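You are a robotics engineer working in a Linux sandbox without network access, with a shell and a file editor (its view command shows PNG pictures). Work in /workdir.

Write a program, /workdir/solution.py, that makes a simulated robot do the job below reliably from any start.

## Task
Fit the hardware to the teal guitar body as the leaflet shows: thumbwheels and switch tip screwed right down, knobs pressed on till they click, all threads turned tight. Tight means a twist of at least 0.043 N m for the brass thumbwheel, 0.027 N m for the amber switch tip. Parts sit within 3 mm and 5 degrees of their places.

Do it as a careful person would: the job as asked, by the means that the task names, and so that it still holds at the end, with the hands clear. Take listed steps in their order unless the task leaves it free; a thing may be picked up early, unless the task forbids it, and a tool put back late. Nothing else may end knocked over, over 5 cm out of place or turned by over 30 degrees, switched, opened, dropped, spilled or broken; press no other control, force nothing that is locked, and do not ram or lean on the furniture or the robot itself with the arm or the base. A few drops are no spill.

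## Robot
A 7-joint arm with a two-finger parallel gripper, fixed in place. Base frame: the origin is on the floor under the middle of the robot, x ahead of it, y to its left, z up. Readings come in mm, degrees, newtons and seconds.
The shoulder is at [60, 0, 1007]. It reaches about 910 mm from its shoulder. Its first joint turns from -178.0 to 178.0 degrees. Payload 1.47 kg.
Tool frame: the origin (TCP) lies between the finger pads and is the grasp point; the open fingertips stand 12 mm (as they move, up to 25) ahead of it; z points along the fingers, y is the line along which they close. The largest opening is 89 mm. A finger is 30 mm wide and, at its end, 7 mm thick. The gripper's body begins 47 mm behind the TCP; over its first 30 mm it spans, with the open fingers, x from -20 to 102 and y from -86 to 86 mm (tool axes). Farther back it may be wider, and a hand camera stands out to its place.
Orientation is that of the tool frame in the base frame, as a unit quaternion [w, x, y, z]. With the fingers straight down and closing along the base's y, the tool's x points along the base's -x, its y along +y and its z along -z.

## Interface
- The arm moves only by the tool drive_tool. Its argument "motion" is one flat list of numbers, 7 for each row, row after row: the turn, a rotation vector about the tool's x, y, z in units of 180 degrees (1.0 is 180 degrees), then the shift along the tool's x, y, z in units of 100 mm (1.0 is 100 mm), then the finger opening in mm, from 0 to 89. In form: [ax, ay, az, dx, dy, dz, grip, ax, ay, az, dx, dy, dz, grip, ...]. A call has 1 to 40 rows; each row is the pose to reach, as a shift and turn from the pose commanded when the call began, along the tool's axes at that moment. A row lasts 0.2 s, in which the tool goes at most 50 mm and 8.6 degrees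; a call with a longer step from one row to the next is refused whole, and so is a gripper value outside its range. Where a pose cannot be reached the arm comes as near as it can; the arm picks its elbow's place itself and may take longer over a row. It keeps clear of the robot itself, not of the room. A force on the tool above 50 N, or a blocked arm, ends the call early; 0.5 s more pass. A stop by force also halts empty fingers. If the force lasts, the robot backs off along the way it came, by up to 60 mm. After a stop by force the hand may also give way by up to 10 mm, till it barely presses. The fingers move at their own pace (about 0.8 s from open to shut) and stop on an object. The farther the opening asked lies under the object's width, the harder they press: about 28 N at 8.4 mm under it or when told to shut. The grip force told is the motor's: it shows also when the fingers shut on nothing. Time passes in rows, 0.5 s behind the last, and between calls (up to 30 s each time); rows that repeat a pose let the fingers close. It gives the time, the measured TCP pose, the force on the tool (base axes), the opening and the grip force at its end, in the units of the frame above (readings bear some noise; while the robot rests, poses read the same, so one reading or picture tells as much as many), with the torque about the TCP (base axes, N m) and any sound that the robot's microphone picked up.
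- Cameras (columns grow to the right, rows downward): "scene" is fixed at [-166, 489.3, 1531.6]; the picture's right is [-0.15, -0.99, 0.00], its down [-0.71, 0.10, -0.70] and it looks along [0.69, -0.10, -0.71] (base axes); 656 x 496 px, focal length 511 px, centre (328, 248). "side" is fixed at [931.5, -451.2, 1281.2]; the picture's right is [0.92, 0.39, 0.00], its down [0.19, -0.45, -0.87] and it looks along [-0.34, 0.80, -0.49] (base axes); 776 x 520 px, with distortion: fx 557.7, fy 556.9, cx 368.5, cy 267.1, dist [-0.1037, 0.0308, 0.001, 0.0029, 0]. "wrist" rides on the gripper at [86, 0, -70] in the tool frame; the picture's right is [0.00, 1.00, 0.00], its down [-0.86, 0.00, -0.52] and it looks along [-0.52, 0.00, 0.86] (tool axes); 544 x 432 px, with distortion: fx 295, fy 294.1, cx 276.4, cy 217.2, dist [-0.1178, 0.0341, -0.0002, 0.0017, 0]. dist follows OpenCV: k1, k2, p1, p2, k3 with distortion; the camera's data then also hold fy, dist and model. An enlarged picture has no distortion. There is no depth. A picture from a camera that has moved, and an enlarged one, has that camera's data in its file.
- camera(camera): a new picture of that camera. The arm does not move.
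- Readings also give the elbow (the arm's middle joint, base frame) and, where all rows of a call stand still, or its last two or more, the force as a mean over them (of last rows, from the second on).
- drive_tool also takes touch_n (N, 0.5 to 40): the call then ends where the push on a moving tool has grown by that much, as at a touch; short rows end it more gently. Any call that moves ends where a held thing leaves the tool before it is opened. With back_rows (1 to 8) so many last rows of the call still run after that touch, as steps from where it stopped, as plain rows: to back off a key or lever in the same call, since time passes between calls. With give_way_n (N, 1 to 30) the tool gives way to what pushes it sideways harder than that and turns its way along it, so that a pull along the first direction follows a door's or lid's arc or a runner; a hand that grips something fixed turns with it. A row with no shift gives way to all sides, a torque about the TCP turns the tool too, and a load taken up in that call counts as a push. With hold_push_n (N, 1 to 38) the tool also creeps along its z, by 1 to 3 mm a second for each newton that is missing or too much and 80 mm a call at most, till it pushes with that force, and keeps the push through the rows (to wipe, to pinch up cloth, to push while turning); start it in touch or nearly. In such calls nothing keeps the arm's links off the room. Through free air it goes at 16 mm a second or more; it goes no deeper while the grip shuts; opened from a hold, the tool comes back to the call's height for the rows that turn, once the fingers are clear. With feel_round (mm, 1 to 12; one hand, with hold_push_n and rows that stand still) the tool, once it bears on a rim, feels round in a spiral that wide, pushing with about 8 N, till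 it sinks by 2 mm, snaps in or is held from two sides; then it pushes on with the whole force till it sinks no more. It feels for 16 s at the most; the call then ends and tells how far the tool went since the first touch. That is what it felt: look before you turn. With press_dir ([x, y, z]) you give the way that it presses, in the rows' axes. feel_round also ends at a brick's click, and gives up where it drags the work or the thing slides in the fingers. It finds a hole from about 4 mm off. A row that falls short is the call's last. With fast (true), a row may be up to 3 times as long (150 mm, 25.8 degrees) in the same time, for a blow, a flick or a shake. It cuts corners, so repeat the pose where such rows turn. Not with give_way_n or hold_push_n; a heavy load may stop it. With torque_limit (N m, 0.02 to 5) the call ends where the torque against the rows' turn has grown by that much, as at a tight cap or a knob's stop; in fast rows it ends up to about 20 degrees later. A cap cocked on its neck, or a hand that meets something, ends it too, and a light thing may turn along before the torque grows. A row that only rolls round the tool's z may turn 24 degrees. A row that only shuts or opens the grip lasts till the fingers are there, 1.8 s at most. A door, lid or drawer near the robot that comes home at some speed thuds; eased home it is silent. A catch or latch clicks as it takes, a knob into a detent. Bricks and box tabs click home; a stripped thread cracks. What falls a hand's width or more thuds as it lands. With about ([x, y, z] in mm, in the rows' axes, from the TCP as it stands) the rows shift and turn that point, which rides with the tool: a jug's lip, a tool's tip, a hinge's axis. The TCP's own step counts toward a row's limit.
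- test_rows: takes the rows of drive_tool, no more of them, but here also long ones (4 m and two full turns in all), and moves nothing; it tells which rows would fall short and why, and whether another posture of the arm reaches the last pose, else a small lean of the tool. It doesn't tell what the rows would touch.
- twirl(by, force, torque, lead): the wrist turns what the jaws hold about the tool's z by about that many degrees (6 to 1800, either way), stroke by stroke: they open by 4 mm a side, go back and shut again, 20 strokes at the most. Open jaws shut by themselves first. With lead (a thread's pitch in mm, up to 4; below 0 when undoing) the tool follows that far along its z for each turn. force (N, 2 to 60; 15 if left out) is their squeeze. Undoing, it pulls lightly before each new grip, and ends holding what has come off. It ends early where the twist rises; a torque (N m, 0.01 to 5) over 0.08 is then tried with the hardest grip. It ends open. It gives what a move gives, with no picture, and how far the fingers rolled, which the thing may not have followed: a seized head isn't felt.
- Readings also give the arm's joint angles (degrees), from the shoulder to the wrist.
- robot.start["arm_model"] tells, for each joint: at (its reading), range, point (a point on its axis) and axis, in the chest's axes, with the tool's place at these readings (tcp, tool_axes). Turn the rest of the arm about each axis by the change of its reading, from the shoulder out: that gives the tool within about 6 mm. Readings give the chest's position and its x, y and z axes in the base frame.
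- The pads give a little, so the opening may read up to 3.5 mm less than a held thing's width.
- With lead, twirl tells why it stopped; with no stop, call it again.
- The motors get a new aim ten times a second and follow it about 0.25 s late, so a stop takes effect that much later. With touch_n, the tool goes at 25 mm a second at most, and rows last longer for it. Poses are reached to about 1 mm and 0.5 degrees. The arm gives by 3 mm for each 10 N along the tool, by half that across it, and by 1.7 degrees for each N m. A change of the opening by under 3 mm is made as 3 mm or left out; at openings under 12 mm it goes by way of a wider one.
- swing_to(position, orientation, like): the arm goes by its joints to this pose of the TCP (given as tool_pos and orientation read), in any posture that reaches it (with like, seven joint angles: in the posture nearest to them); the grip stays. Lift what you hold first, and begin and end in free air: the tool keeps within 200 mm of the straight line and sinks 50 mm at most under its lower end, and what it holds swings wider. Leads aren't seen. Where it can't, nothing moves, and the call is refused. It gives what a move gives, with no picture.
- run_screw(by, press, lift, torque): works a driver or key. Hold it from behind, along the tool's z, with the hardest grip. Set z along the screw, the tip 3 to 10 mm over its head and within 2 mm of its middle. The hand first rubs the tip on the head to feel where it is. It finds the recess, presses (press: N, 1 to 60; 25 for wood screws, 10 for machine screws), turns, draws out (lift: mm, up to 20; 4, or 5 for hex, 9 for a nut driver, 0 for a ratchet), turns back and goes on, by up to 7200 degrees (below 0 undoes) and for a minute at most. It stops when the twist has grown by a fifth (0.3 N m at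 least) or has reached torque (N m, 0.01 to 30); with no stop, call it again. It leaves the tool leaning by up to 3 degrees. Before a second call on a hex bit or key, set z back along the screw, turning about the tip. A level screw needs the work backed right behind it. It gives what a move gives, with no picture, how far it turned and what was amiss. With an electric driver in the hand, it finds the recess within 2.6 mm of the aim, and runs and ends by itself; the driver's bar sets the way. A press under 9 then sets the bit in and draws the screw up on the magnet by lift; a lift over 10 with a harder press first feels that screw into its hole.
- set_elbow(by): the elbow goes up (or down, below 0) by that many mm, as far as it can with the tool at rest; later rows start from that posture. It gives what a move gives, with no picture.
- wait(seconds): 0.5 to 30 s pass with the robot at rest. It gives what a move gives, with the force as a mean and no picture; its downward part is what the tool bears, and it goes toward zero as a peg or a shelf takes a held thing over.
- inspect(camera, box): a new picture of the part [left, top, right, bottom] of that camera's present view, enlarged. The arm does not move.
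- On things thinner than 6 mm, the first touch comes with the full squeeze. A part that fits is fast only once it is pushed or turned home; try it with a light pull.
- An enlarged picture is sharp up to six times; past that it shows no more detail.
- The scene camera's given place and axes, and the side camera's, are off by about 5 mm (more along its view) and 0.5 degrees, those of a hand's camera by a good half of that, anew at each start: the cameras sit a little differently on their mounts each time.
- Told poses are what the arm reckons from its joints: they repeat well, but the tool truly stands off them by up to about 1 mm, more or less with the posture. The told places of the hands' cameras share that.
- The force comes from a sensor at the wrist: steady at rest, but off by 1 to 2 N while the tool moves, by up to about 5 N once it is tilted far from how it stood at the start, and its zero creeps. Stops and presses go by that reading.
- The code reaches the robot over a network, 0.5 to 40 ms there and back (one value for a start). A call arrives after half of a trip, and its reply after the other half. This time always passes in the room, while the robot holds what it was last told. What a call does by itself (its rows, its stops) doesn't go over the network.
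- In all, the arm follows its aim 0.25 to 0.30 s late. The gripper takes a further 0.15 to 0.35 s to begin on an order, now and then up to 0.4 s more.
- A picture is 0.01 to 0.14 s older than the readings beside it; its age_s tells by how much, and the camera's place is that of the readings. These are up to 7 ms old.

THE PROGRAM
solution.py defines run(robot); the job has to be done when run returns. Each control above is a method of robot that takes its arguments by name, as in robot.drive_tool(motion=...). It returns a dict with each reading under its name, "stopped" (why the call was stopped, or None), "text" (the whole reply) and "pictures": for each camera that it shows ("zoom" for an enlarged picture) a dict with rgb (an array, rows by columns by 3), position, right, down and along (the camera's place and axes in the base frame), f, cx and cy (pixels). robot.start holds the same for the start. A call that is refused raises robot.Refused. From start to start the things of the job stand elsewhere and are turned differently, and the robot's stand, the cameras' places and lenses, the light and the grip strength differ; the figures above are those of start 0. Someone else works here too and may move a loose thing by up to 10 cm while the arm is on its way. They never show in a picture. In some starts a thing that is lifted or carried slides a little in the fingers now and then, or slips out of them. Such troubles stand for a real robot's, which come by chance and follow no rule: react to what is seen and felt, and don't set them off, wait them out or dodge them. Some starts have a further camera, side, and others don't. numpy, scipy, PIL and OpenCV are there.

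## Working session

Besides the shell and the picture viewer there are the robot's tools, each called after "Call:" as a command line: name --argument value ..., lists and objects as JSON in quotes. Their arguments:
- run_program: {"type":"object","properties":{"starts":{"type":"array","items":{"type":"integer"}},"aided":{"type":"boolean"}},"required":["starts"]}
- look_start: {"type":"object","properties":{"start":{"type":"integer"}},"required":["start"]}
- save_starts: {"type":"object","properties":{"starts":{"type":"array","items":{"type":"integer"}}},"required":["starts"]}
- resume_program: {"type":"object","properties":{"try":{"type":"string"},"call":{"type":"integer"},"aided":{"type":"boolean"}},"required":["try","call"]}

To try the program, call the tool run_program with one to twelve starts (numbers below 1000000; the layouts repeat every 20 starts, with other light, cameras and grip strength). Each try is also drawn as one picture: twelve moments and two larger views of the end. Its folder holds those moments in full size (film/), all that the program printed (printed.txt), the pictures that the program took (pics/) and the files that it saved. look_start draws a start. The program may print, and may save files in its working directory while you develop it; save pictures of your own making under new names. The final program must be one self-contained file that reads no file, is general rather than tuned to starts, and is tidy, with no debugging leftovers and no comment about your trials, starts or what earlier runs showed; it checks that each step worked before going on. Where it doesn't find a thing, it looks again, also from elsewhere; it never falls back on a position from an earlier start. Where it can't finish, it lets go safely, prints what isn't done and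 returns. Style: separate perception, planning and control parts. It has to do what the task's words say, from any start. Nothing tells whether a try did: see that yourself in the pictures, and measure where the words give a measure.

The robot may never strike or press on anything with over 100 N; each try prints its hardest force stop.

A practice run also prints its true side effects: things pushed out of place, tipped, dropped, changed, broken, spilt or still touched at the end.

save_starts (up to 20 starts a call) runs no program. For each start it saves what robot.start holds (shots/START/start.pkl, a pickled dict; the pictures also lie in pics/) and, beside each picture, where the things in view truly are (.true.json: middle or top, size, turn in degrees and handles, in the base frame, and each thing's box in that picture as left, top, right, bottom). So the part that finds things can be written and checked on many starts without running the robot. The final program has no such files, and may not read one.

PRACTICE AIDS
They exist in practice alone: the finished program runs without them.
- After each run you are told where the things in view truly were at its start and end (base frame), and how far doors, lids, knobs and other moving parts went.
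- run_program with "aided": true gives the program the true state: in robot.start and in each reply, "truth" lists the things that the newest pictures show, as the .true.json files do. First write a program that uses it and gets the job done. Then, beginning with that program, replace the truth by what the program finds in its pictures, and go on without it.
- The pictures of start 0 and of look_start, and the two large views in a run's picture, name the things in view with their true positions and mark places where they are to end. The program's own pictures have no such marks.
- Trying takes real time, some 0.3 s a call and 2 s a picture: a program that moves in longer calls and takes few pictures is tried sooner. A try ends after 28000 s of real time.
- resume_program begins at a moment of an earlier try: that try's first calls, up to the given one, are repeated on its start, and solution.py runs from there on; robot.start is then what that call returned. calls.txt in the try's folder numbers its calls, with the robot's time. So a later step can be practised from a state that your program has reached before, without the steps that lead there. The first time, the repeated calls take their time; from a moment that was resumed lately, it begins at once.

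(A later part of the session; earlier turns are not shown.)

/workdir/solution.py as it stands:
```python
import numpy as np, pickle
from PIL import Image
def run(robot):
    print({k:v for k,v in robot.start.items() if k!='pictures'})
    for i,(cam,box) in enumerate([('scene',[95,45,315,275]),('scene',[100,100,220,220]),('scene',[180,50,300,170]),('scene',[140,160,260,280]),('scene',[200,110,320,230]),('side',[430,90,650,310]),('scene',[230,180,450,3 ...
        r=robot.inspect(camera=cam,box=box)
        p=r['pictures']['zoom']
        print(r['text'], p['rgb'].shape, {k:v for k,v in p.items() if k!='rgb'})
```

View /workdir/view/m0.png

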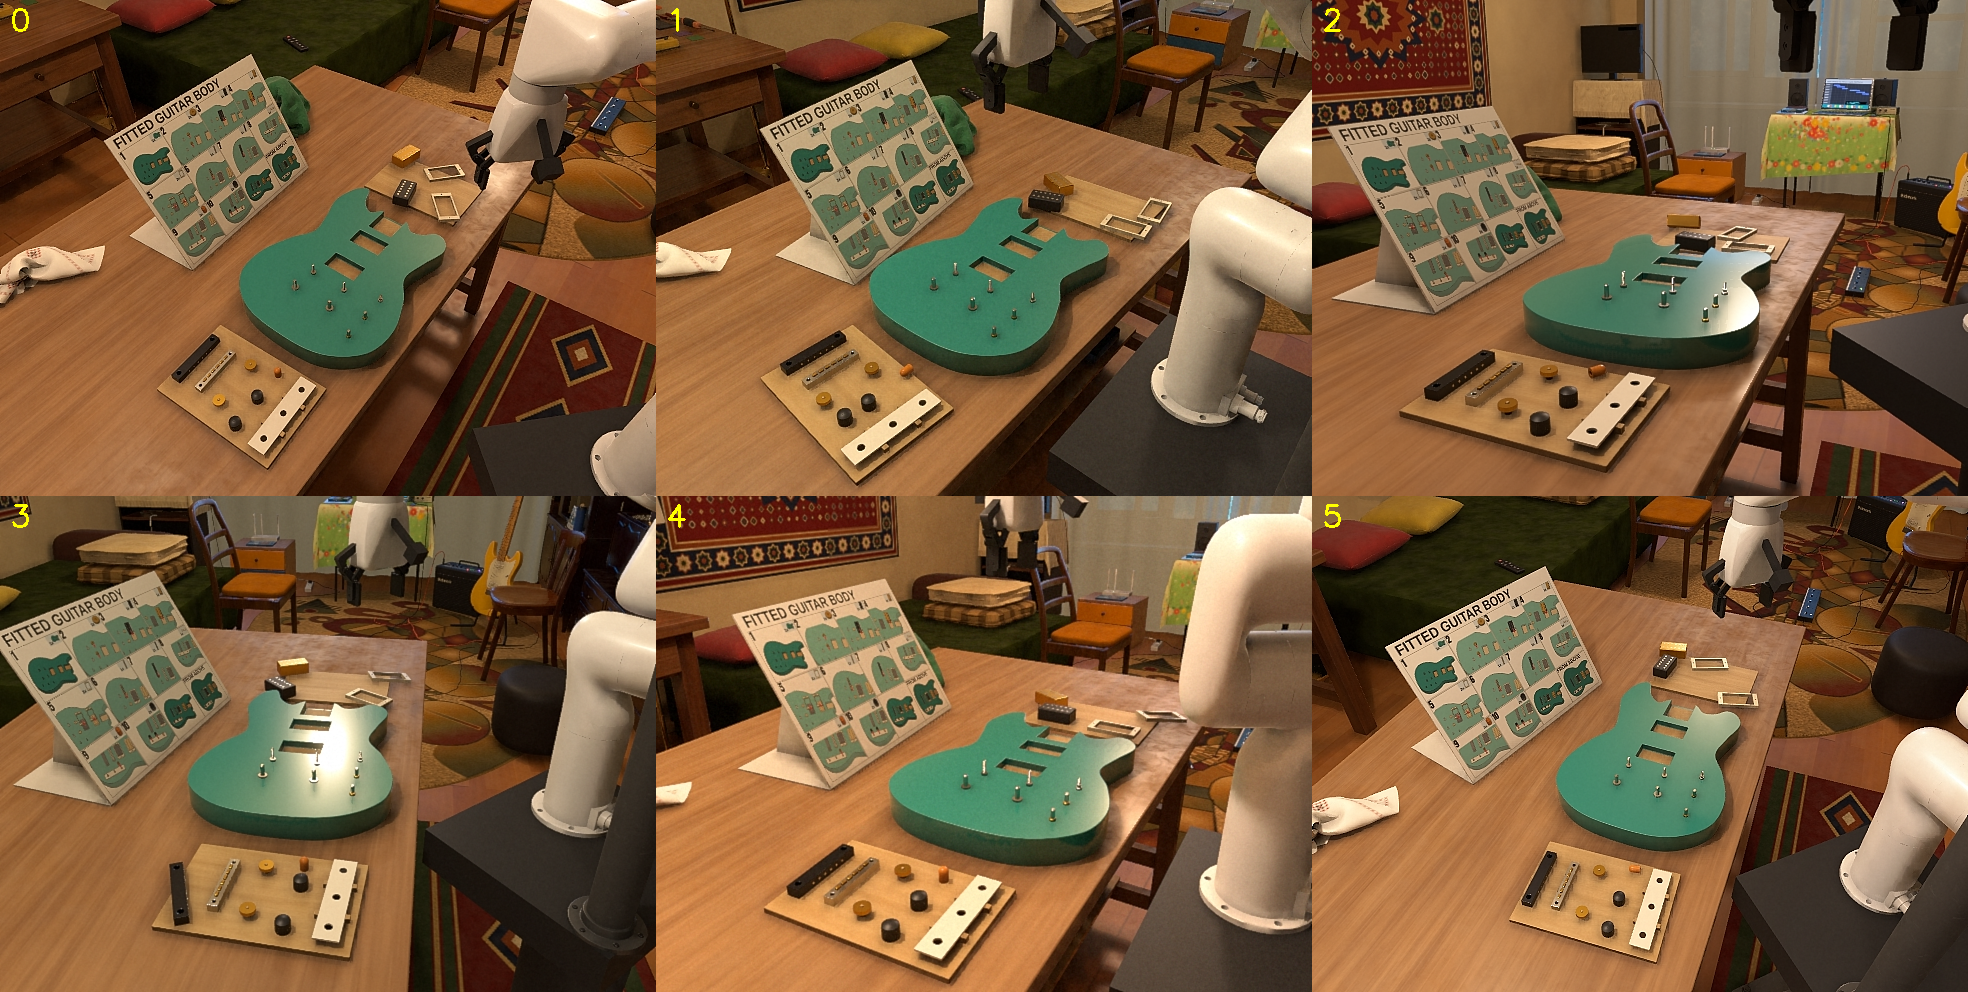

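View /workdir/view/leaf.png

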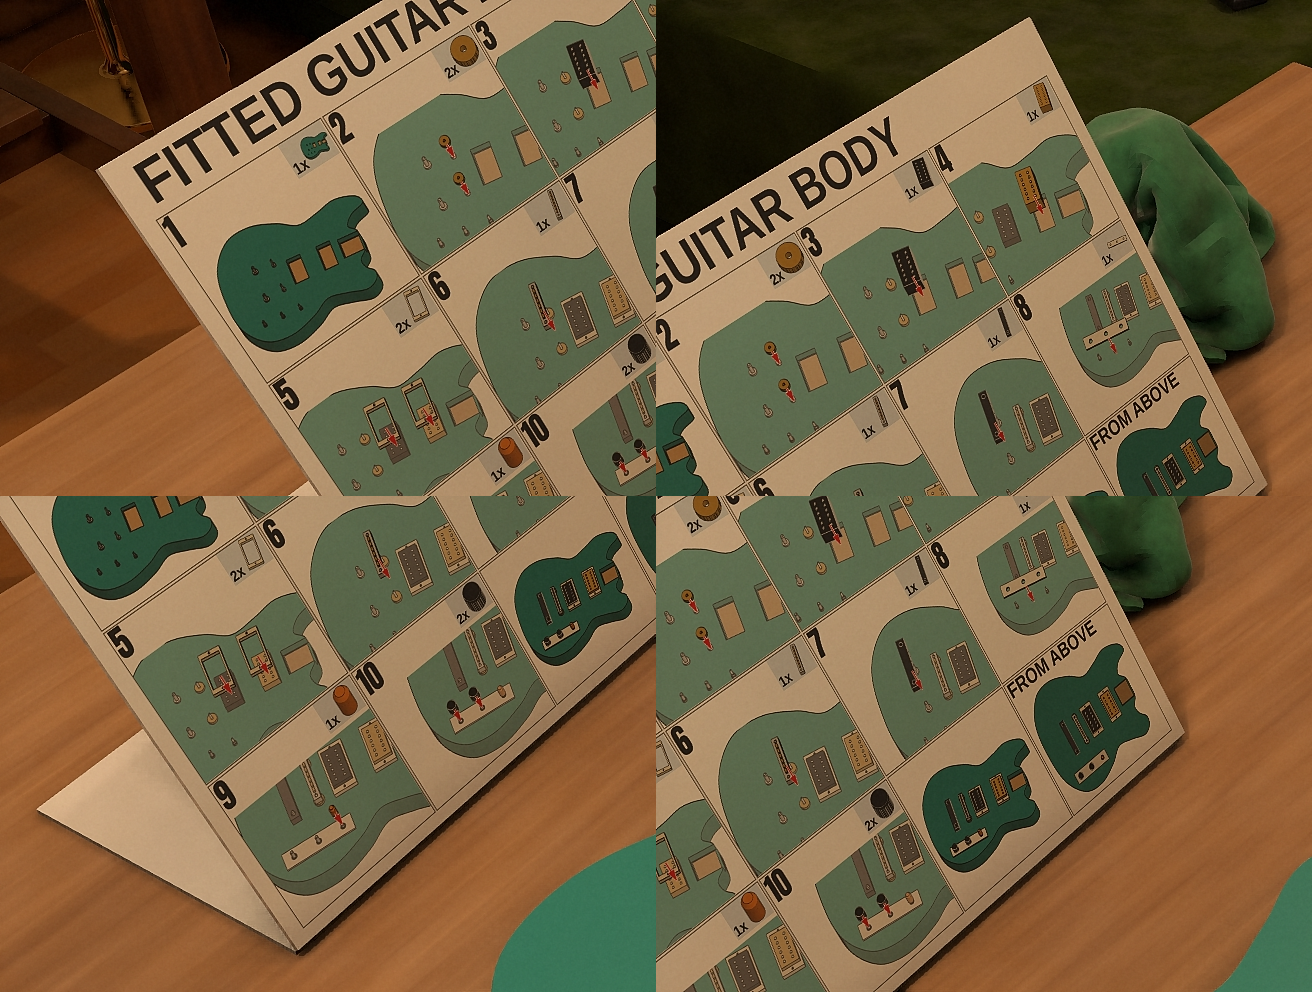

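View /workdir/view/m1.png

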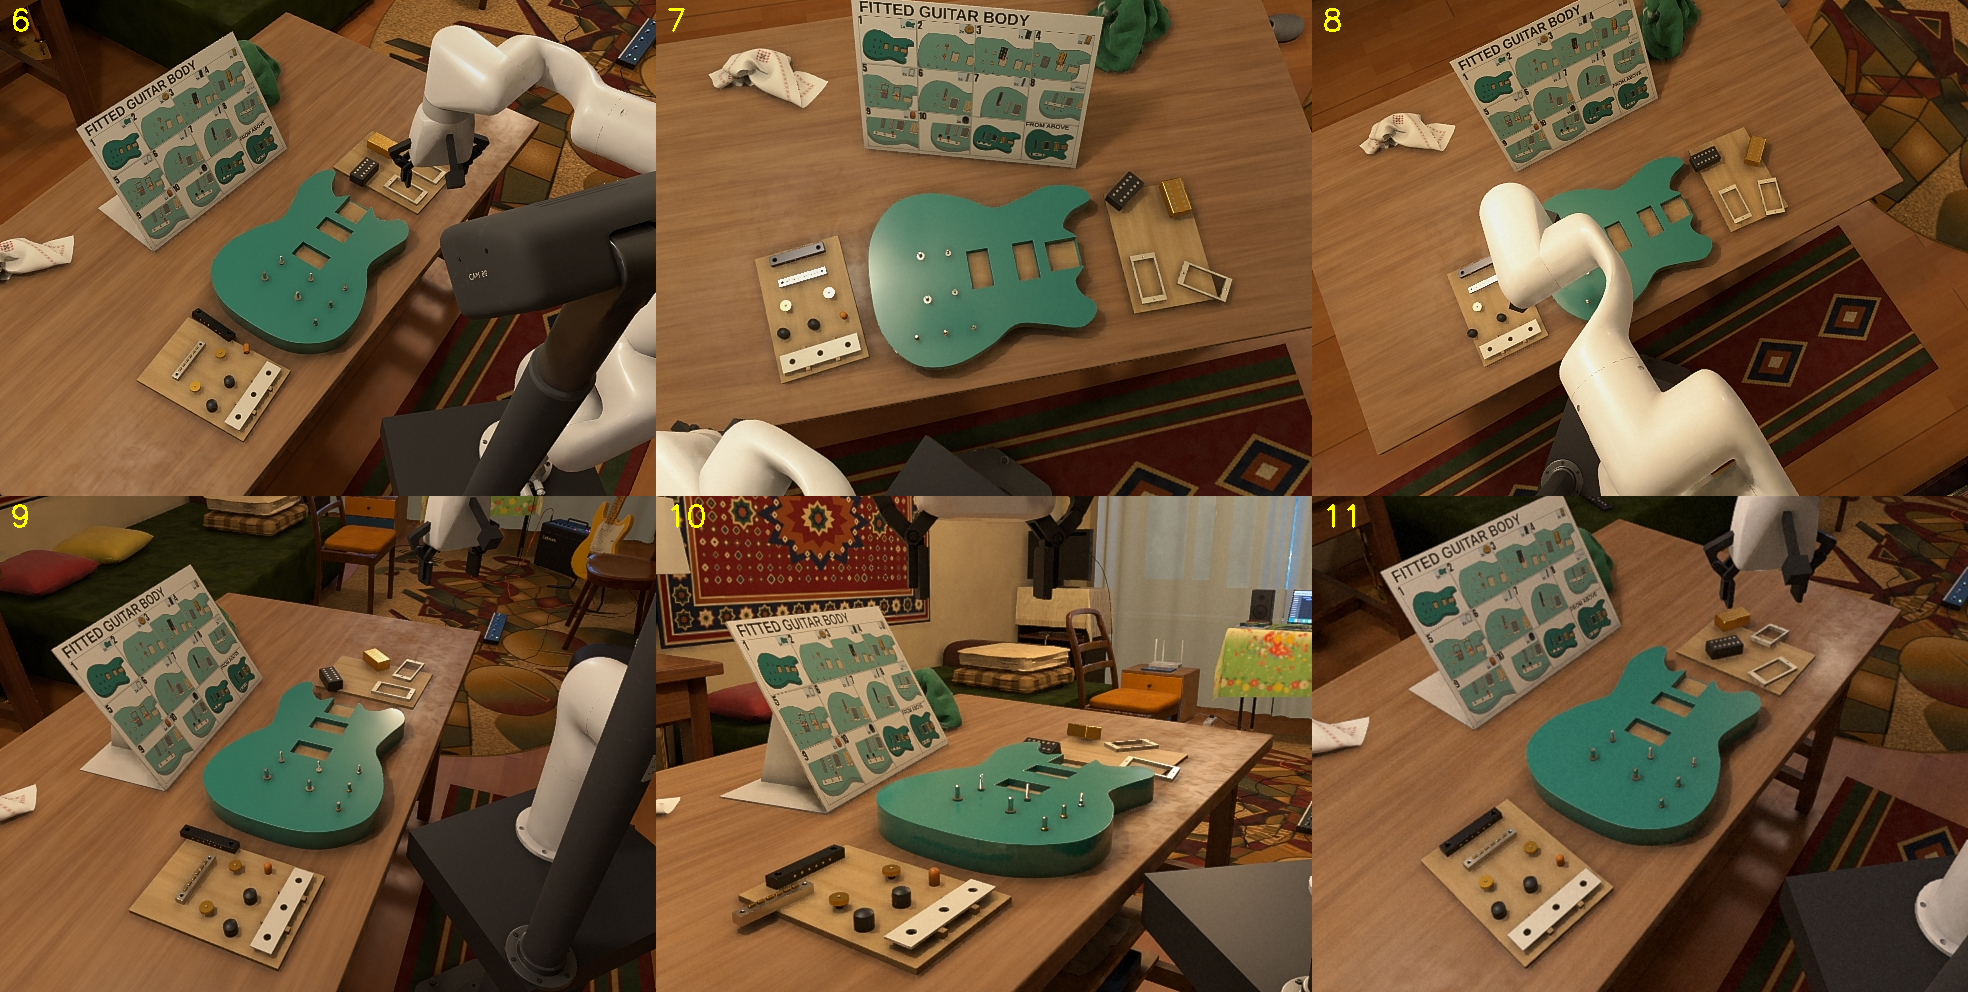

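View /workdir/view/m2.png

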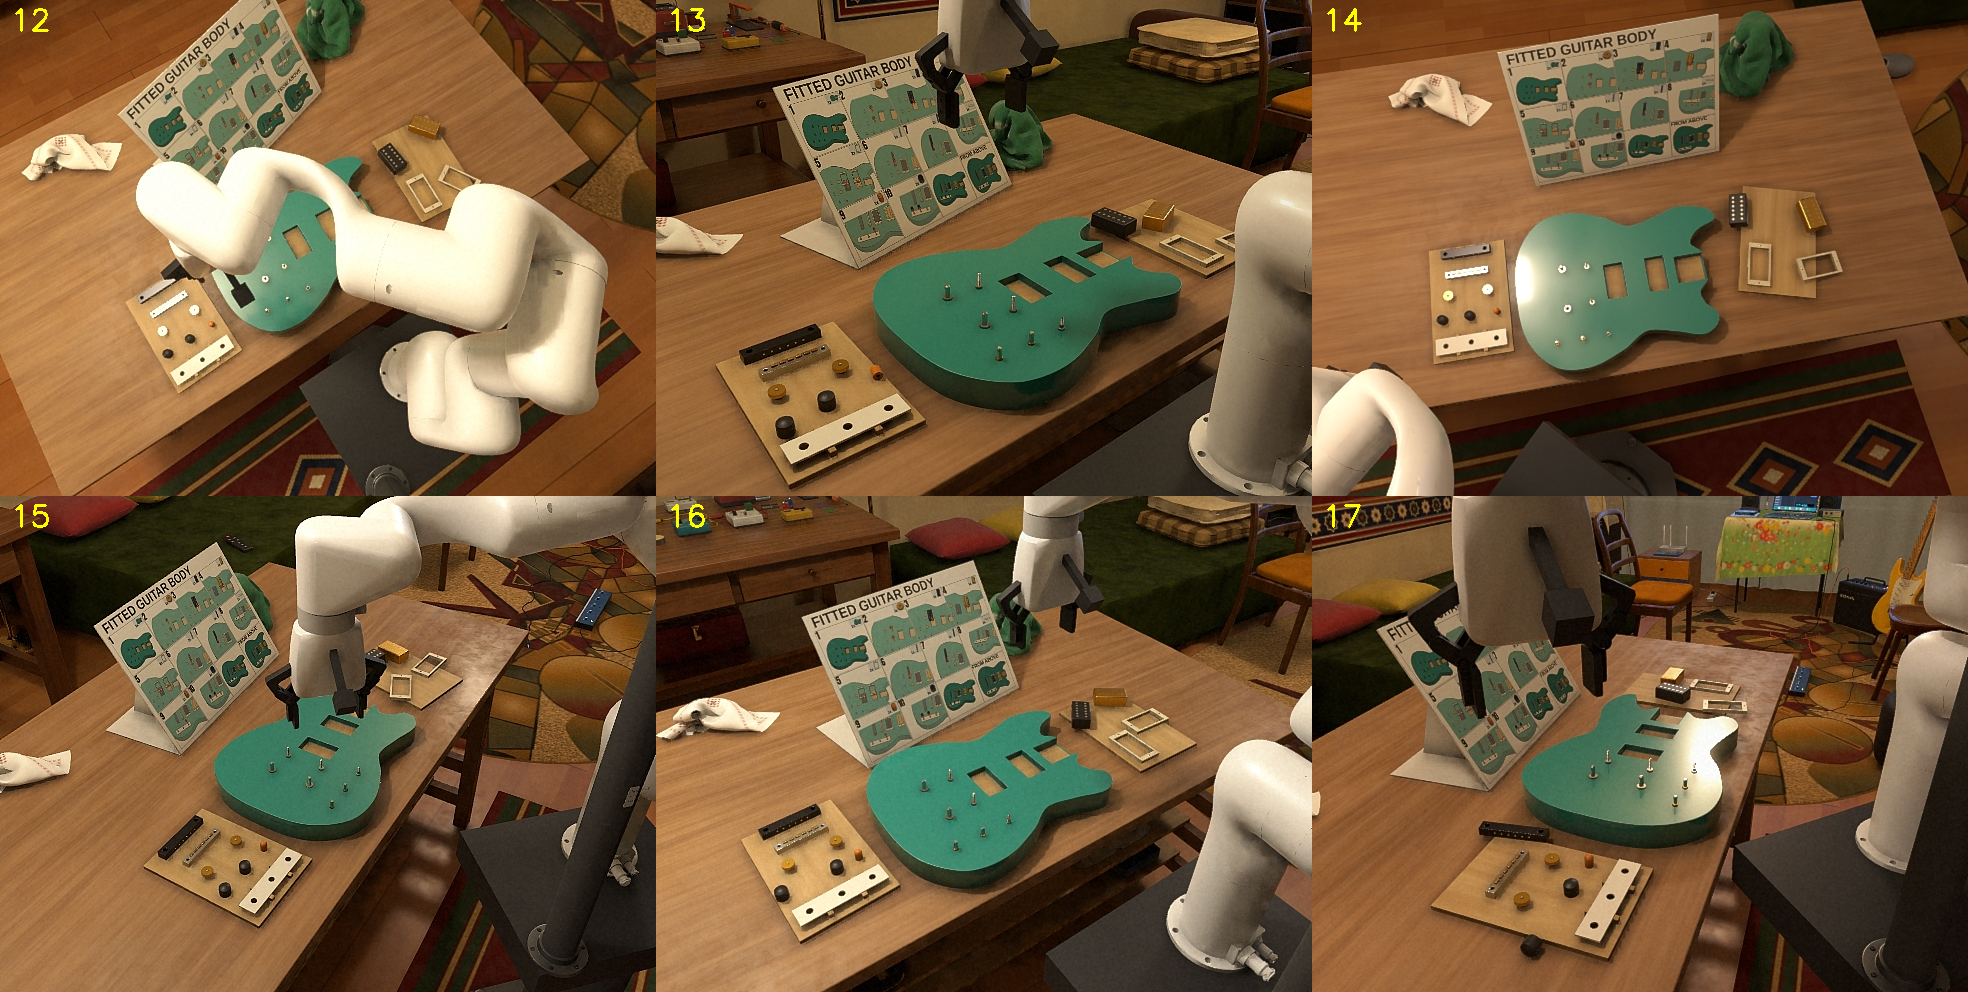

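```bash
cd /workdir; cat > dev/tr.py <<'EOF'
import json, numpy as np, glob
def truth(s):
    out={}
    for cam in ('scene','side','wrist'):
        t=json.load(open(f'/workdir/shots/{s}/pics/000_{cam}.true.json'))['things']
        for x in t:
            out[(x['name'],tuple(x['centre']))]=x
    return list(out.values())
if __name__=='__main__':
    rows={}
    for s in range(20):
        T=truth(s)
        b=[x for x in T if 'guitar' in x['name']][0]
        a=np.radians(b['yaw']); R=np.array([[np.cos(a),np.sin(a)],[-np.sin(a),np.cos(a)]])
        print(s,'body',b['centre'],b['yaw'],b['size'],b['foot_top_z'],len(T))
        for x in T:
            if x is b: continue
            l=R@(np.array(x['centre'][:2])-b['centre'][:2])
            r=np.hypot(x['centre'][0]-60,x['centre'][1])
            rows.setdefault(x['name'],[]).append(f"{s}:({l[0]:.0f},{l[1]:.0f},{x['centre'][2]-b['foot_top_z'][0]:.0f}) y{(x['yaw']-b['yaw']+180)%360-180:.0f} t{x['tilt']} r{r:.0f}")
    for k,v in rows.items(): print(k); print('  '+' | '.join(v))
EOF
python3 dev/tr.py
```

```text
0 body [515.0, 356.0, 773.0] -46.0 [428.0, 325.0, 66.0] [740.0, 806.0] 14
1 body [433.0, -12.0, 773.0] -88.0 [428.0, 325.0, 66.0] [740.0, 806.0] 13
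2 body [343.0, 389.0, 773.0] -42.0 [428.0, 325.0, 66.0] [740.0, 806.0] 13
3 body [428.0, 258.0, 773.0] -45.0 [428.0, 325.0, 66.0] [740.0, 806.0] 14
4 body [421.0, -123.0, 773.0] -88.0 [428.0, 325.0, 66.0] [740.0, 806.0] 15
5 body [463.0, 223.0, 773.0] -45.0 [428.0, 325.0, 66.0] [740.0, 806.0] 14
6 body [528.0, 284.0, 773.0] -44.0 [428.0, 325.0, 66.0] [740.0, 806.0] 14
7 body [463.0, 294.0, 773.0] -45.0 [428.0, 325.0, 66.0] [740.0, 806.0] 14
8 body [453.0, 211.0, 773.0] -45.0 [428.0, 325.0, 66.0] [740.0, 806.0] 14
9 body [392.0, 294.0, 773.0] -45.0 [428.0, 325.0, 66.0] [740.0, 806.0] 14
10 body [392.0, 293.0, 773.0] -45.0 [428.0, 325.0, 66.0] [740.0, 806.0] 14
11 body [464.0, 361.0, 773.0] -41.0 [428.0, 325.0, 66.0] [740.0, 806.0] 14
12 body [428.0, 39.0, 773.0] -93.0 [428.0, 325.0, 66.0] [740.0, 806.0] 14
13 body [414.0, -6.0, 773.0] -91.0 [428.0, 325.0, 66.0] [740.0, 806.0] 14
14 body [471.0, 252.0, 773.0] -44.0 [428.0, 325.0, 66.0] [740.0, 806.0] 14
15 body [417.0, 407.0, 773.0] -45.0 [428.0, 325.0, 66.0] [740.0, 806.0] 14
16 body [466.0, 94.0, 773.0] -89.0 [428.0, 325.0, 66.0] [740.0, 806.0] 15
17 body [413.0, 243.0, 773.0] -46.0 [428.0, 325.0, 66.0] [740.0, 806.0] 14
18 body [428.0, 329.0, 773.0] -45.0 [428.0, 325.0, 66.0] [740.0, 806.0] 14
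19 body [375.0, 282.0, 773.0] -46.0 [428.0, 325.0, 66.0] [740.0, 806.0] 14
black bridge pickup
  0:(275,37,21) y104 t0 r698 | 1:(269,72,21) y18 t0 r532 | 2:(265,25,21) y-9 t0 r548 | 3:(273,106,21) y-41 t0 r651 | 4:(289,59,21) y-2 t0 r594 | 5:(322,97,21) y-94 t0 r702 | 6:(269,53,21) y-91 t0 r711 | 7:(287,107,21) y-53 t0 r702 | 8:(272,87,21) y89 t0 r652 | 9:(274,78,21) y131 t0 r601 | 10:(242,113,18) y0 t21 r617 | 11:(303,13,21) y51 t0 r664 | 12:(287,75,21) y-174 t0 r497 | 13:(267,97,21) y8 t0 r524 | 14:(274,113,18) y167 t18 r701 | 15:(345,74,21) y78 t0 r687 | 16:(283,81,21) y140 t0 r527 | 17:(293,40,21) y-12 t0 r589 | 18:(290,55,21) y0 t0 r633 | 19:(289,80,21) y4 t0 r588
cream pickup ring
  0:(298,-58,12) y131 t0 r628 | 0:(410,6,12) y-131 t0 r747 | 1:(293,-102,12) y7 t0 r417 | 1:(384,-122,12) y-82 t0 r479 | 2:(285,-73,12) y0 t0 r469 | 2:(378,-33,12) y77 t0 r553 | 3:(269,-88,12) y150 t0 r496 | 3:(398,-121,11) y-161 t7 r574 | 4:(285,-61,12) y-2 t0 r514 | 4:(404,-124,10) y41 t7 r587 | 5:(265,-105,12) y18 t0 r517 | 5:(387,-1,12) y23 t0 r678 | 6:(283,-52,12) y-3 t0 r637 | 6:(363,-56,12) y-3 t0 r690 | 7:(290,-65,12) y0 t0 r564 | 7:(392,-91,12) y-123 t0 r618 | 8:(282,-49,12) y-3 t0 r558 | 8:(371,-72,12) y163 t0 r613 | 9:(288,-71,12) y-2 t0 r488 | 9:(393,-78,12) y-97 t0 r556 | 10:(269,-85,11) y-178 t10 r464 | 10:(395,-3,12) y52 t0 r609 | 11:(293,-101,12) y68 t0 r567 | 11:(407,-43,12) y-94 t10 r686 | 12:(308,-36,12) y-2 t0 r414 | 12:(399,-51,12) y32 t0 r464 | 13:(305,-39,12) y1 t0 r438 | 13:(408,-68,12) y85 t0 r498 | 14:(288,-12,12) y-16 t0 r612 | 14:(412,-38,11) y93 t8 r684 | 15:(295,-32,12) y114 t0 r571 | 15:(412,-50,12) y-95 t0 r618 | 16:(303,-51,12) y-1 t0 r417 | 16:(389,-4,12) y88 t0 r504 | 17:(284,-79,12) y-166 t0 r493 | 17:(378,-25,12) y1 t0 r600 | 18:(267,-124,10) y12 t8 r472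 | 18:(393,-1,12) y90 t0 r647 | 19:(296,-40,12) y4 t0 r494 | 19:(377,-34,12) y4 t0 r552
gold neck pickup
  0:(403,112,21) y-99 t0 r829 | 1:(346,90,21) y-27 t0 r593 | 2:(418,94,18) y10 t20 r680 | 3:(397,105,21) y28 t0 r725 | 4:(368,102,21) y151 t0 r681 | 5:(402,103,21) y13 t0 r760 | 6:(368,64,21) y-3 t0 r781 | 7:(379,78,21) y-176 t0 r731 | 8:(395,48,21) y-45 t0 r707 | 9:(401,6,21) y-39 t0 r620 | 10:(416,107,20) y148 t14 r706 | 11:(406,45,21) y61 t0 r751 | 12:(402,110,21) y37 t0 r587 | 13:(347,66,21) y-66 t0 r545 | 14:(423,74,21) y-175 t0 r767 | 15:(407,44,21) y-13 t0 r692 | 16:(384,96,21) y-127 t0 r585 | 17:(376,68,21) y90 t0 r663 | 18:(383,107,21) y-104 t0 r726 | 19:(359,107,21) y148 t0 r648
six-saddle bridge
  0:(-324,46,15) y94 t0 r674 | 1:(-320,59,15) y83 t0 r523 | 2:(-323,86,15) y87 t0 r676 | 3:(-334,35,15) y88 t0 r542 | 4:(-340,69,15) y91 t0 r472 | 5:(-335,38,15) y95 t0 r524 | 6:(-333,55,15) y95 t0 r616 | 7:(-337,48,15) y97 t0 r600 | 8:(-337,50,15) y89 t0 r521 | 9:(-330,51,15) y90 t0 r579 | 10:(-407,62,15) y-94 t0 r630 | 11:(-327,76,15) y80 t0 r666 | 12:(-328,22,15) y95 t0 r547 | 13:(-324,69,15) y89 t0 r533 | 14:(-314,80,15) y89 t0 r580 | 15:(-317,53,15) y90 t0 r690 | 16:(-325,83,15) y93 t0 r640 | 17:(-332,66,15) y91 t0 r555 | 18:(-287,42,15) y-75 t0 r595 | 19:(-335,58,15) y93 t0 r576
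black tailpiece
  0:(-327,92,14) y94 t0 r718 | 1:(-315,105,14) y83 t0 r558 | 2:(-321,131,14) y87 t0 r713 | 3:(-358,88,14) y115 t0 r600 | 4:(-341,115,14) y91 t0 r514 | 5:(-339,83,14) y95 t0 r567 | 6:(-246,70,12) y176 t21 r609 | 7:(-342,93,14) y97 t0 r643 | 8:(-337,96,14) y89 t0 r563 | 9:(-256,75,14) y0 t0 r566 | 10:(-330,98,14) y90 t0 r618 | 11:(-319,122,14) y80 t0 r705 | 12:(-331,68,14) y95 t0 r582 | 13:(-323,115,14) y89 t0 r570 | 14:(-313,126,14) y89 t0 r623 | 15:(-317,100,14) y90 t0 r731 | 16:(-327,128,14) y93 t0 r677 | 17:(-254,106,14) y-170 t0 r559 | 18:(-414,69,14) y-120 t9 r681 | 19:(-337,103,14) y93 t0 r616
white control plate
  0:(-314,-100,17) y4 t0 r539 | 1:(-338,-85,17) y-7 t0 r425 | 2:(-332,-61,17) y-3 t0 r566 | 3:(-338,-110,17) y-2 t0 r422 | 4:(-338,-77,17) y1 t0 r345 | 5:(-322,-107,17) y5 t0 r388 | 6:(-319,-90,17) y5 t0 r475 | 7:(-317,-97,17) y7 t0 r463 | 8:(-339,-95,17) y-1 t0 r393 | 9:(-330,-95,17) y0 t0 r461 | 10:(-330,-94,17) y0 t0 r461 | 11:(-353,-67,17) y-10 t0 r550 | 12:(-314,-124,17) y5 t0 r444 | 13:(-327,-77,17) y-1 t0 r429 | 14:(-316,-66,17) y-1 t0 r446 | 15:(-317,-93,17) y0 t0 r570 | 16:(-317,-63,17) y3 t0 r531 | 17:(-329,-80,17) y1 t0 r429 | 18:(-330,-106,17) y1 t0 r491 | 19:(-329,-88,17) y3 t0 r458
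brass thumbwheel
  0:(-361,-1,17) y4 t0 r648 | 0:(-282,5,17) y4 t0 r620 | 1:(-365,21,17) y-7 t0 r520 | 1:(-286,11,17) y-7 t0 r464 | 2:(-366,43,17) y-3 t0 r667 | 2:(-286,40,17) y-3 t0 r618 | 3:(-375,-7,17) y-2 t0 r527 | 3:(-294,-10,17) y-2 t0 r484 | 4:(-379,24,17) y1 t0 r452 | 4:(-299,25,17) y1 t0 r416 | 5:(-371,-9,17) y5 t0 r497 | 5:(-292,-2,17) y5 t0 r470 | 6:(-368,7,17) y5 t0 r583 | 6:(-288,15,17) y5 t0 r564 | 7:(-371,-1,17) y7 t0 r572 | 7:(-291,9,17) y7 t0 r546 | 8:(-378,7,17) y-1 t0 r500 | 8:(-298,6,17) y-1 t0 r465 | 9:(-369,7,17) y0 t0 r565 | 9:(-289,6,17) y0 t0 r520 | 10:(-370,8,17) y0 t0 r565 | 10:(-290,7,17) y0 t0 r520 | 11:(-374,40,17) y-10 t0 r654 | 11:(-296,26,17) y-10 t0 r608 | 12:(-363,-25,17) y5 t0 r542 | 12:(-283,-18,17) y5 t0 r487 | 13:(-366,26,17) y-1 t0 r527 | 13:(-285,24,17) y-1 t0 r474 | 14:(-354,37,17) y-1 t0 r556 | 14:(-274,35,17) y-1 t0 r525 | 15:(-357,9,17) y0 t0 r675 | 15:(-277,10,17) y0 t0 r633 | 16:(-362,36,17) y3 t0 r632 | 16:(-282,40,17) y3 t0 r580 | 17:(-371,22,17) y1 t0 r537 | 17:(-290,23,17) y1 t0 r497 | 18:(-371,-4,17) y1 t0 r597 | 18:(-291,-4,17) y1 t0 r556 | 19:(-373,11,17) y3 t0 r562 | 19:(-293,15,17) y3 t0 r518
black dome knob
  0:(-373,-49,17) y4 t0 r612 | 0:(-317,-45,17) y4 t0 r589 | 1:(-368,-25,17) y-30 t0 r488 | 1:(-331,-32,17) y-7 t0 r458 | 2:(-383,-3,17) y-3 t0 r643 | 2:(-328,-6,17) y-3 t0 r605 | 3:(-392,-55,17) y-2 t0 r499 | 3:(-317,-62,17) y116 t0 r450 | 4:(-393,-24,17) y1 t0 r420 | 4:(-339,-23,17) y1 t0 r391 | 5:(-383,-59,17) y5 t0 r461 | 5:(-327,-53,17) y5 t0 r438 | 6:(-378,-41,17) y5 t0 r543 | 6:(-324,-36,17) y5 t0 r527 | 7:(-380,-50,17) y7 t0 r536 | 7:(-325,-43,17) y7 t0 r513 | 8:(-412,-44,17) y-7 t0 r476 | 8:(-339,-42,17) y-1 t0 r439 | 9:(-385,-41,17) y0 t0 r538 | 9:(-330,-41,17) y0 t0 r503 | 10:(-385,-40,17) y0 t0 r538 |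 10:(-330,-40,17) y0 t0 r503 | 11:(-398,-4,17) y-10 t0 r627 | 11:(-344,-14,17) y-10 t0 r592 | 12:(-374,-75,17) y5 t0 r521 | 12:(-319,-70,17) y5 t0 r479 | 13:(-380,-35,17) y168 t0 r497 | 13:(-326,-23,17) y-1 t0 r465 | 14:(-370,-11,17) y-1 t0 r519 | 14:(-315,-12,17) y-1 t0 r494 | 15:(-373,-39,17) y0 t0 r646 | 15:(-317,-39,17) y0 t0 r613 | 16:(-389,-11,17) y70 t0 r620 | 16:(-302,-11,17) y16 t0 r556 | 17:(-426,-22,10) y-85 t87 r536 | 17:(-330,-26,17) y1 t0 r474 | 18:(-426,-59,10) y89 t87 r589 | 18:(-330,-53,17) y1 t0 r534 | 19:(-386,-37,17) y3 t0 r534 | 19:(-331,-35,17) y3 t0 r500
amber switch tip
  0:(-263,-42,17) y4 t0 r570 | 1:(-258,-30,14) y3 t90 r414 | 2:(-262,-10,14) y136 t90 r563 | 3:(-281,-58,17) y-2 t0 r435 | 4:(-284,-22,17) y1 t0 r366 | 5:(-264,-55,14) y-79 t90 r411 | 6:(-250,-18,14) y-81 t90 r524 | 7:(-270,-37,17) y7 t0 r495 | 8:(-264,-40,14) y81 t90 r410 | 9:(-274,-41,17) y0 t0 r472 | 10:(-275,-40,17) y0 t0 r472 | 11:(-289,-24,17) y-10 t0 r559 | 12:(-264,-65,17) y5 t0 r441 | 13:(-254,-7,14) y-112 t90 r430 | 14:(-260,-12,17) y-1 t0 r475 | 15:(-262,-39,17) y0 t0 r583 | 16:(-265,-6,17) y3 t0 r534 | 17:(-275,-25,17) y1 t0 r448 | 18:(-275,-52,17) y1 t0 r506 | 19:(-252,-23,14) y93 t90 r464
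pickup board
  0:(338,20,4) y1 t0 r715 | 3:(330,-5,4) y0 t0 r598 | 4:(327,-2,4) y-2 t0 r583 | 5:(330,-5,4) y0 t0 r633 | 6:(325,6,4) y-3 t0 r709 | 9:(331,-13,4) y-2 t0 r559 | 11:(326,-26,4) y-4 t0 r646 | 16:(344,8,4) y-1 t0 r489
guitar hardware leaflet
  4:(48,372,133) y4 t0 r751 | 16:(39,322,133) y10 t0 r732
hardware board
  7:(-329,-8,10) y7 t0 r547 | 8:(-338,-6,10) y-1 t0 r471 | 10:(-330,-4,10) y0 t0 r532 | 12:(-323,-34,10) y5 t0 r505 | 13:(-325,13,10) y-1 t0 r491 | 14:(-314,25,10) y-1 t0 r528 | 15:(-317,-3,10) y0 t0 r642 | 17:(-330,10,10) y1 t0 r505 | 18:(-330,-16,10) y1 t0 r565 | 19:(-332,1,10) y3 t0 r529
```

```bash
cd /workdir; cat > dev/base.py <<'EOF'
import numpy as np, pickle, time, os
from scipy.spatial.transform import Rotation as Rot

def q2R(q): return Rot.from_quat([q[1],q[2],q[3],q[0]]).as_matrix()
def R2q(R):
    x,y,z,w=Rot.from_matrix(R).as_quat(); return [float(w),float(x),float(y),float(z)]
def Rz(d): return Rot.from_euler('z',d,degrees=True).as_matrix()
def Ry(d): return Rot.from_euler('y',d,degrees=True).as_matrix()
def Rx(d): return Rot.from_euler('x',d,degrees=True).as_matrix()
DOWN=np.diag([-1.,1,-1])
def down(yaw,pitch=0): return Rz(yaw)@DOWN@Ry(pitch)
CAM_P=np.array([86.,0,-70]); CAM_A=np.array([-0.5164,0,0.8563])

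class Arm:
    def __init__(s,robot):
        s.r=robot; s.take(robot.start); s.grip=min(89,s.last['gripper_width']); s.n=0
    def take(s,r):
        s.last=r
        if 'tool_pos' in r:
            s.p=np.array(r['tool_pos'],float); s.R=q2R(r['orientation']); s.q=r['joint angles']
        return r
    def rows(s,p,R,grip,step=40,astep=8):
        d=s.R.T@(np.array(p)-s.p); w=Rot.from_matrix(s.R.T@R).as_rotvec(degrees=True)
        n=max(1,int(np.ceil(max(np.linalg.norm(d)/step,np.linalg.norm(w)/astep))))
        return [list(w*k/n/180)+list(d*k/n/100)+[grip] for k in range(1,n+1)]
    def drive(s,rows,**kw):
        t=time.time()
        r=s.take(s.r.drive_tool(motion=[float(x) for row in rows for x in row],**kw))
        print('  drive',len(rows),kw,'t',r['time'],'p',r['tool_pos'],'F',r['force'],'w',r['gripper_width'],r['finger_force'],'q',r['joint angles'],'stop',r['stopped'],r.get('sound'),list(r.get('pictures',{})))
        return r
    def go(s,p,R=None,grip=None,step=40,astep=8,**kw):
        if R is None: R=s.R
        if grip is not None: s.grip=grip
        r=s.drive(s.rows(p,R,s.grip,step,astep),**kw)
        print('     err',np.round(s.p-p,2),np.round(Rot.from_matrix(s.R@R.T).as_rotvec(degrees=True),2))
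        return r
    def cam_at(s,target,dist,yaw,pitch):
        R=down(yaw,pitch); c=np.array(target)-dist*(R@CAM_A)
        return c-R@CAM_P,R
    def shot(s,name,cam='wrist',box=None):
        r=s.r.camera(camera=cam) if box is None else s.r.inspect(camera=cam,box=[int(b) for b in box])
        pic=list(r['pictures'].values())[0]
        pickle.dump(dict(pic=pic,p=s.p,R=s.R,q=s.q,truth=r.get('truth'),w=s.grip),open(f'{name}.pkl','wb'))
        return pic
EOF
cat dev/base.py > solution.py; cat >> solution.py <<'EOF'
def run(robot):
    a=Arm(robot)
    T={t['name']:t for t in robot.start['truth']}
    b=T['teal guitar body']; c=np.array(b['centre']); yaw=b['yaw']
    def B(x,y,z): return np.r_[c[:2],0]+Rz(yaw)@np.array([x,y,z])
    k=0
    for tgt,dist,dy,pitch,boxes in [
        (B(-50,0,785),400,90,31,[None,[136,108,408,324]]),
        (B(-90,-40,785),250,90,31,[None,[136,60,408,276]]),
        (B(-90,-40,785),200,90,0,[None,[136,60,408,276]]),
        (B(-90,-40,785),200,30,0,[None,[136,60,408,276]]),
        (B(50,0,785),250,90,31,[None,[136,60,408,276]]),
        (B(-320,0,750),260,90,31,[None,[136,60,408,276]]),
        (B(-320,0,750),220,90,0,[None,[136,60,408,276]]),
        ]:
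        p,R=a.cam_at(tgt,dist,yaw+dy,pitch)
        r=a.go(p,R)
        if k==0: print(r['text'], r.keys())
        a.go(p,R)
        for bx in boxes:
            a.shot(f'v{k}',box=bx); k+=1
EOF
```

```text
(no output)
```

Call:
run_program --starts '[0]' --aided true

```text
start 0: the program ran to its end; ended at 22 s after 28 calls; force stops 0; side effects: none; picture: runs/003_start0/film.png
truly, at the start (base frame, mm): teal guitar body middle [515.0, 356.0, 773.0], turned -46.0 degrees; black bridge pickup middle [733.0, 184.0, 761.0], turned 58.0 degrees; cream pickup ring middle [680.0, 101.0, 752.0], turned 85.0 degrees; gold neck pickup middle [876.0, 144.0, 761.0], turned -145.0 degrees; cream pickup ring middle [804.0, 65.0, 752.0], turned -177.0 degrees; six-saddle bridge middle [323.0, 621.0, 755.0], turned 48.0 degrees; black tailpiece middle [354.0, 655.0, 754.0], turned 48.0 degrees; white control plate middle [225.0, 513.0, 757.0], turned -42.0 degrees; brass thumbwheel middle [264.0, 615.0, 757.0], turned -42.0 degrees; black dome knob middle [221.0, 590.0, 757.0], turned -42.0 degrees; brass thumbwheel middle [323.0, 562.0, 757.0], turned -42.0 degrees; black dome knob middle [262.0, 553.0, 757.0], turned -42.0 degrees; amber switch tip middle [302.0, 516.0, 757.0], turned -42.0 degrees; pickup board middle [764.0, 127.0, 744.0], turned -45.0 degrees
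truly, at the end (base frame, mm): teal guitar body middle [515.0, 356.0, 773.0], turned -46.0 degrees; black bridge pickup middle [733.0, 184.0, 761.0], turned 58.0 degrees; cream pickup ring middle [680.0, 101.0, 752.0], turned 85.0 degrees; gold neck pickup middle [876.0, 144.0, 761.0], turned -145.0 degrees; cream pickup ring middle [804.0, 65.0, 752.0], turned -177.0 degrees; six-saddle bridge middle [323.0, 621.0, 755.0], turned 48.0 degrees; black tailpiece middle [354.0, 655.0, 754.0], turned 48.0 degrees; white control plate middle [225.0, 513.0, 757.0], turned -42.0 degrees; brass thumbwheel middle [264.0, 615.0, 757.0], turned -42.0 degrees; black dome knob middle [221.0, 590.0, 757.0], turned -42.0 degrees; brass thumbwheel middle [323.0, 562.0, 757.0], turned -42.0 degrees; black dome knob middle [262.0, 553.0, 757.0], turned -42.0 degrees; amber switch tip middle [302.0, 516.0, 757.0], turned -42.0 degrees; hardware board middle [286.0, 580.0, 750.0], turned -42.0 degrees
 t 2.8 p [491.0, 331.1, 1061.0] F [-0.2, -0.1, -0.1] w 88.8 0.0 q [38.9, 50.4, -5.3, 24.5, 3.5, 128.0, -175.0] stop None None []
     err [-15.9  -86.58 -19.69] [  3.11  -8.15 -11.92]
  drive 5 {} t 4.5 p [459.2, 394.4, 965.6] F [0.0, -0.1, -0.4] w 88.8 0.1 q [44.2, 63.4, -0.3, 18.1, 1.4, 127.2, -176.2] stop None None []
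     err [  8.69 -24.44  34.91] [ 1.1  -2.3  -3.11]
  drive 2 {} t 5.2 p [455.9, 398.9, 956.6] F [-0.4, 0.1, -0.6] w 88.8 0.1 q [44.7, 63.2, -0.1, 20.2, 1.4, 125.9, -176.1] stop None None []
     err [  5.39 -19.94  25.91] [ 0.7  -1.65 -2.69]
  drive 4 {} t 7.6 p [410.5, 381.0, 885.8] F [0.0, -0.1, -0.2] w 88.8 0.1 q [-18.6, 50.2, 83.2, 109.2, -53.2, 72.9, -141.9] stop None None []
     err [-0.78  0.05 -0.46] [-0.17 -0.19  0.41]
  drive 1 {} t 8.4 p [412.3, 380.8, 886.7] F [-0.1, -0.2, -0.1] w 88.8 0.0 q [-18.5, 50.4, 83.1, 108.6, -52.7, 73.2, -142.0] stop None None []
     err [ 1.02 -0.15  0.44] [-0.02  0.36 -0.21]
  drive 8 {} t 10.5 p [406.7, 397.6, 886.0] F [-0.2, 0.2, -0.4] w 88.8 0.0 q [-12.9, 41.9, 75.1, 107.9, -44.4, 66.9, -85.6] stop None None []
     err [-0.4  -0.12 -0.26] [0.13 0.1  0.13]
  drive 1 {} t 11.3 p [406.5, 397.7, 886.0] F [-0.2, -0.2, -0.2] w 88.8 0.1 q [-13.0, 41.9, 75.2, 108.0, -44.5, 66.8, -85.7] stop None None []
     err [-0.6  -0.02 -0.26] [0.13 0.1  0.26]
  drive 9 {} t 13.8 p [534.6, 358.0, 920.8] F [-0.3, -0.2, -0.4] w 88.8 0.0 q [24.3, 68.0, 58.9, 27.4, -47.8, 119.6, -159.4] stop None None []
     err [-41.94  12.08  -9.89] [  1.97  -7.8  -14.5 ]
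  drive 3 {} t 14.6 p [535.9, 358.2, 921.5] F [-0.3, -0.2, -0.4] w 88.8 0.0 q [28.2, 70.1, 57.8, 19.9, -49.5, 121.9, -162.5] stop None None []
     err [-40.64  12.28  -9.19] [  2.22  -7.79 -14.06]
  drive 9 {} t 16.5 p [494.0, 403.5, 917.3] F [-0.5, 0.0, -0.5] w 88.8 0.1 q [32.8, 70.0, 56.9, 21.4, -46.4, 121.6, -158.9] stop None None []
     err [ 174.5  -208.56   11.61] [  1.83  -6.59 -11.52]
  drive 7 {} t 17.6 p [472.5, 423.7, 915.3] F [-0.1, -0.4, -0.5] w 88.8 0.1 q [36.0, 69.7, 52.4, 21.1, -41.8, 121.1, -158.1] stop None None []
     err [ 153.   -188.36    9.61] [  1.69  -6.31 -10.3 ]
  drive 7 {} t 19.9 p [271.9, 567.1, 868.6] F [-0.3, 0.2, -0.1] w 88.8 0.0 q [24.2, 52.5, 65.9, 87.3, -49.1, 72.7, -127.2] stop None None []
     err [-0.95  0.09  0.21] [0.02 0.26 0.05]
  drive 1 {} t 21.5 p [273.3, 566.7, 867.9] F [-0.2, -0.1, 0.1] w 88.8 0.1 q [24.3, 52.4, 65.7, 87.5, -49.4, 72.6, -127.0] stop None None []
     err [ 0.45 -0.31 -0.49] [-0.02 -0.26  0.05]
```

```bash
cd /workdir; head -c 2500 runs/003_start0/printed.txt; ls runs/003_start0 runs/003_start0/pics; cat runs/003_start0/calls.txt | head -8 | cut -c1-300
```

```text
  drive 9 {} t 2.0 p [491.9, 330.3, 1061.9] F [-0.1, -0.4, -0.1] w 88.8 0.1 q [39.1, 49.2, -5.9, 26.6, 3.9, 127.0, -175.4] stop None None []
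     err [-15.   -87.38 -18.79] [  3.29  -8.2  -11.83]
time: 2.0
tool_pos: [491.9, 330.3, 1061.9]
orientation: [-0.182, -0.266, 0.944, -0.074]
force: [-0.1, -0.4, -0.1]
ft_torque: [0.04, -0.01, -0.02]
gripper_width: 88.8
finger_force: 0.1
joint angles: [39.1, 49.2, -5.9, 26.6, 3.9, 127.0, -175.4]
elbow: [262.1, 157.1, 1159.1]
out of reach, approached as far as the arm can: row 7 (row 7: joint 7 at its end (1 is at the shoulder); short by 18.0 mm and 3.0 degrees)
joints allow a turn about the tool's z of: [360.0, 0.0]
chest position: [-0.1, 0.0, 1007.0]
chest axes: [[1.0, -0.0001, 0.0], [0.0001, 1.0, 0.0], [0.0, 0.0, 1.0]] dict_keys(['stopped', 'text', 'time', 'tool_pos', 'orientation', 'force', 'ft_torque', 'gripper_width', 'finger_force', 'joint angles', 'elbow', 'out of reach, approached as far as the arm can', "joints allow a turn about the tool's z of", 'chest position', 'chest axes', 'truth', 'pictures'])
  drive 3 {} t 2.8 p [491.0, 331.1, 1061.0] F [-0.2, -0.1, -0.1] w 88.8 0.0 q [38.9, 50.4, -5.3, 24.5, 3.5, 128.0, -175.0] stop None None []
     err [-15.9  -86.58 -19.69] [  3.11  -8.15 -11.92]
  drive 5 {} t 4.5 p [459.2, 394.4, 965.6] F [0.0, -0.1, -0.4] w 88.8 0.1 q [44.2, 63.4, -0.3, 18.1, 1.4, 127.2, -176.2] stop None None []
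     err [  8.69 -24.44  34.91] [ 1.1  -2.3  -3.11]
  drive 2 {} t 5.2 p [455.9, 398.9, 956.6] F [-0.4, 0.1, -0.6] w 88.8 0.1 q [44.7, 63.2, -0.1, 20.2, 1.4, 125.9, -176.1] stop None None []
     err [  5.39 -19.94  25.91] [ 0.7  -1.65 -2.69]
  drive 4 {} t 7.6 p [410.5, 381.0, 885.8] F [0.0, -0.1, -0.2] w 88.8 0.1 q [-18.6, 50.2, 83.2, 109.2, -53.2, 72.9, -141.9] stop None None []
     err [-0.78  0.05 -0.46] [-0.17 -0.19  0.41]
  drive 1 {} t 8.4 p [412.3, 380.8, 886.7] F [-0.1, -0.2, -0.1] w 88.8 0.0 q [-18.5, 50.4, 83.1, 108.6, -52.7, 73.2, -142.0] stop None None []
     err [ 1.02 -0.15  0.44] [-0.02  0.36 -0.21]
  drive 8 {} t 10.5 p [406.7, 397.6, 886.0] F [-0.2, 0.2, -0.4] w 88.8 0.0 q [-12.9, 41.9, 75.1, 107.9, -44.4, 66.9, -85.6] stop None None []
     err [-0.4  -0.12 -0.26] [0.13 0.1  0.13]
  drive 1 {} t 11.3 p [406.5, 397.7, 886.0] F [-0.2, -0.2, -0.2] w 88.8 0.1 q [-13.0, 41.9, 75.2, 108.0, -44.5, 66.8, -85.7] stop None None []
     err [-0.6  -0.02 -0.26] [0.13 0.1  0.26]
  drive 9 {} t 13.8 p [534.6, 358.0, 920.8] F [-0.3, -0.2, -0.4] w 88.8 0.0 q [24.3, 68.0, 58.9, runs/003_start0:
calls.txt
film
film.png
pics
printed.txt
solution.py
v0.pkl
v1.pkl
v10.pkl
v11.pkl
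v12.pkl
v13.pkl
v2.pkl
v3.pkl
v4.pkl
v5.pkl
v6.pkl
v7.pkl
v8.pkl
v9.pkl

runs/003_start0/pics:
000_scene.json
000_scene.png
000_side.json
000_side.png
000_wrist.json
000_wrist.png
003_wrist.json
003_wrist.png
004_zoom.json
004_zoom.png
008_wrist.json
008_wrist.png
009_zoom.json
009_zoom.png
012_wrist.json
012_wrist.png
013_zoom.json
013_zoom.png
017_wrist.json
017_wrist.png
018_zoom.json
018_zoom.png
021_wrist.json
021_wrist.png
022_zoom.json
022_zoom.png
026_wrist.json
026_wrist.png
027_zoom.json
027_zoom.png
030_wrist.json
030_wrist.png
031_zoom.json
031_zoom.png
1 2.0 s drive_tool
2 2.8 s drive_tool
3 2.8 s camera
4 2.8 s inspect
5 4.5 s drive_tool
6 5.2 s drive_tool
7 5.2 s camera
8 5.2 s inspect
```

```bash
cd /workdir; cat > dev/tile.py <<'EOF'
import sys, cv2, numpy as np
def tile(files,out,cols=3,scale=1.0):
    ims=[cv2.imread(f) if isinstance(f,str) else f for f in files]
    h=max(i.shape[0] for i in ims); w=max(i.shape[1] for i in ims)
    rows=(len(ims)+cols-1)//cols
    M=np.zeros((rows*h,cols*w,3),np.uint8)
    for k,i in enumerate(ims):
        M[k//cols*h:k//cols*h+i.shape[0],k%cols*w:k%cols*w+i.shape[1]]=i
        if isinstance(files[k],str): cv2.putText(M,files[k].split('/')[-1][:-4],(k%cols*w+4,k//cols*h+16),0,0.5,(0,255,255),1)
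    if scale!=1: M=cv2.resize(M,None,fx=scale,fy=scale,interpolation=cv2.INTER_AREA)
    cv2.imwrite(out,M)
if __name__=='__main__':
    tile(sys.argv[3:],'/workdir/view/t.png',int(sys.argv[1]),float(sys.argv[2]))
EOF
cd runs/003_start0/pics; python3 /workdir/dev/tile.py 3 1 012_wrist.png 013_zoom.png 018_zoom.png 009_zoom.png 030_wrist.png 031_zoom.png
```

```text
(no output)
```

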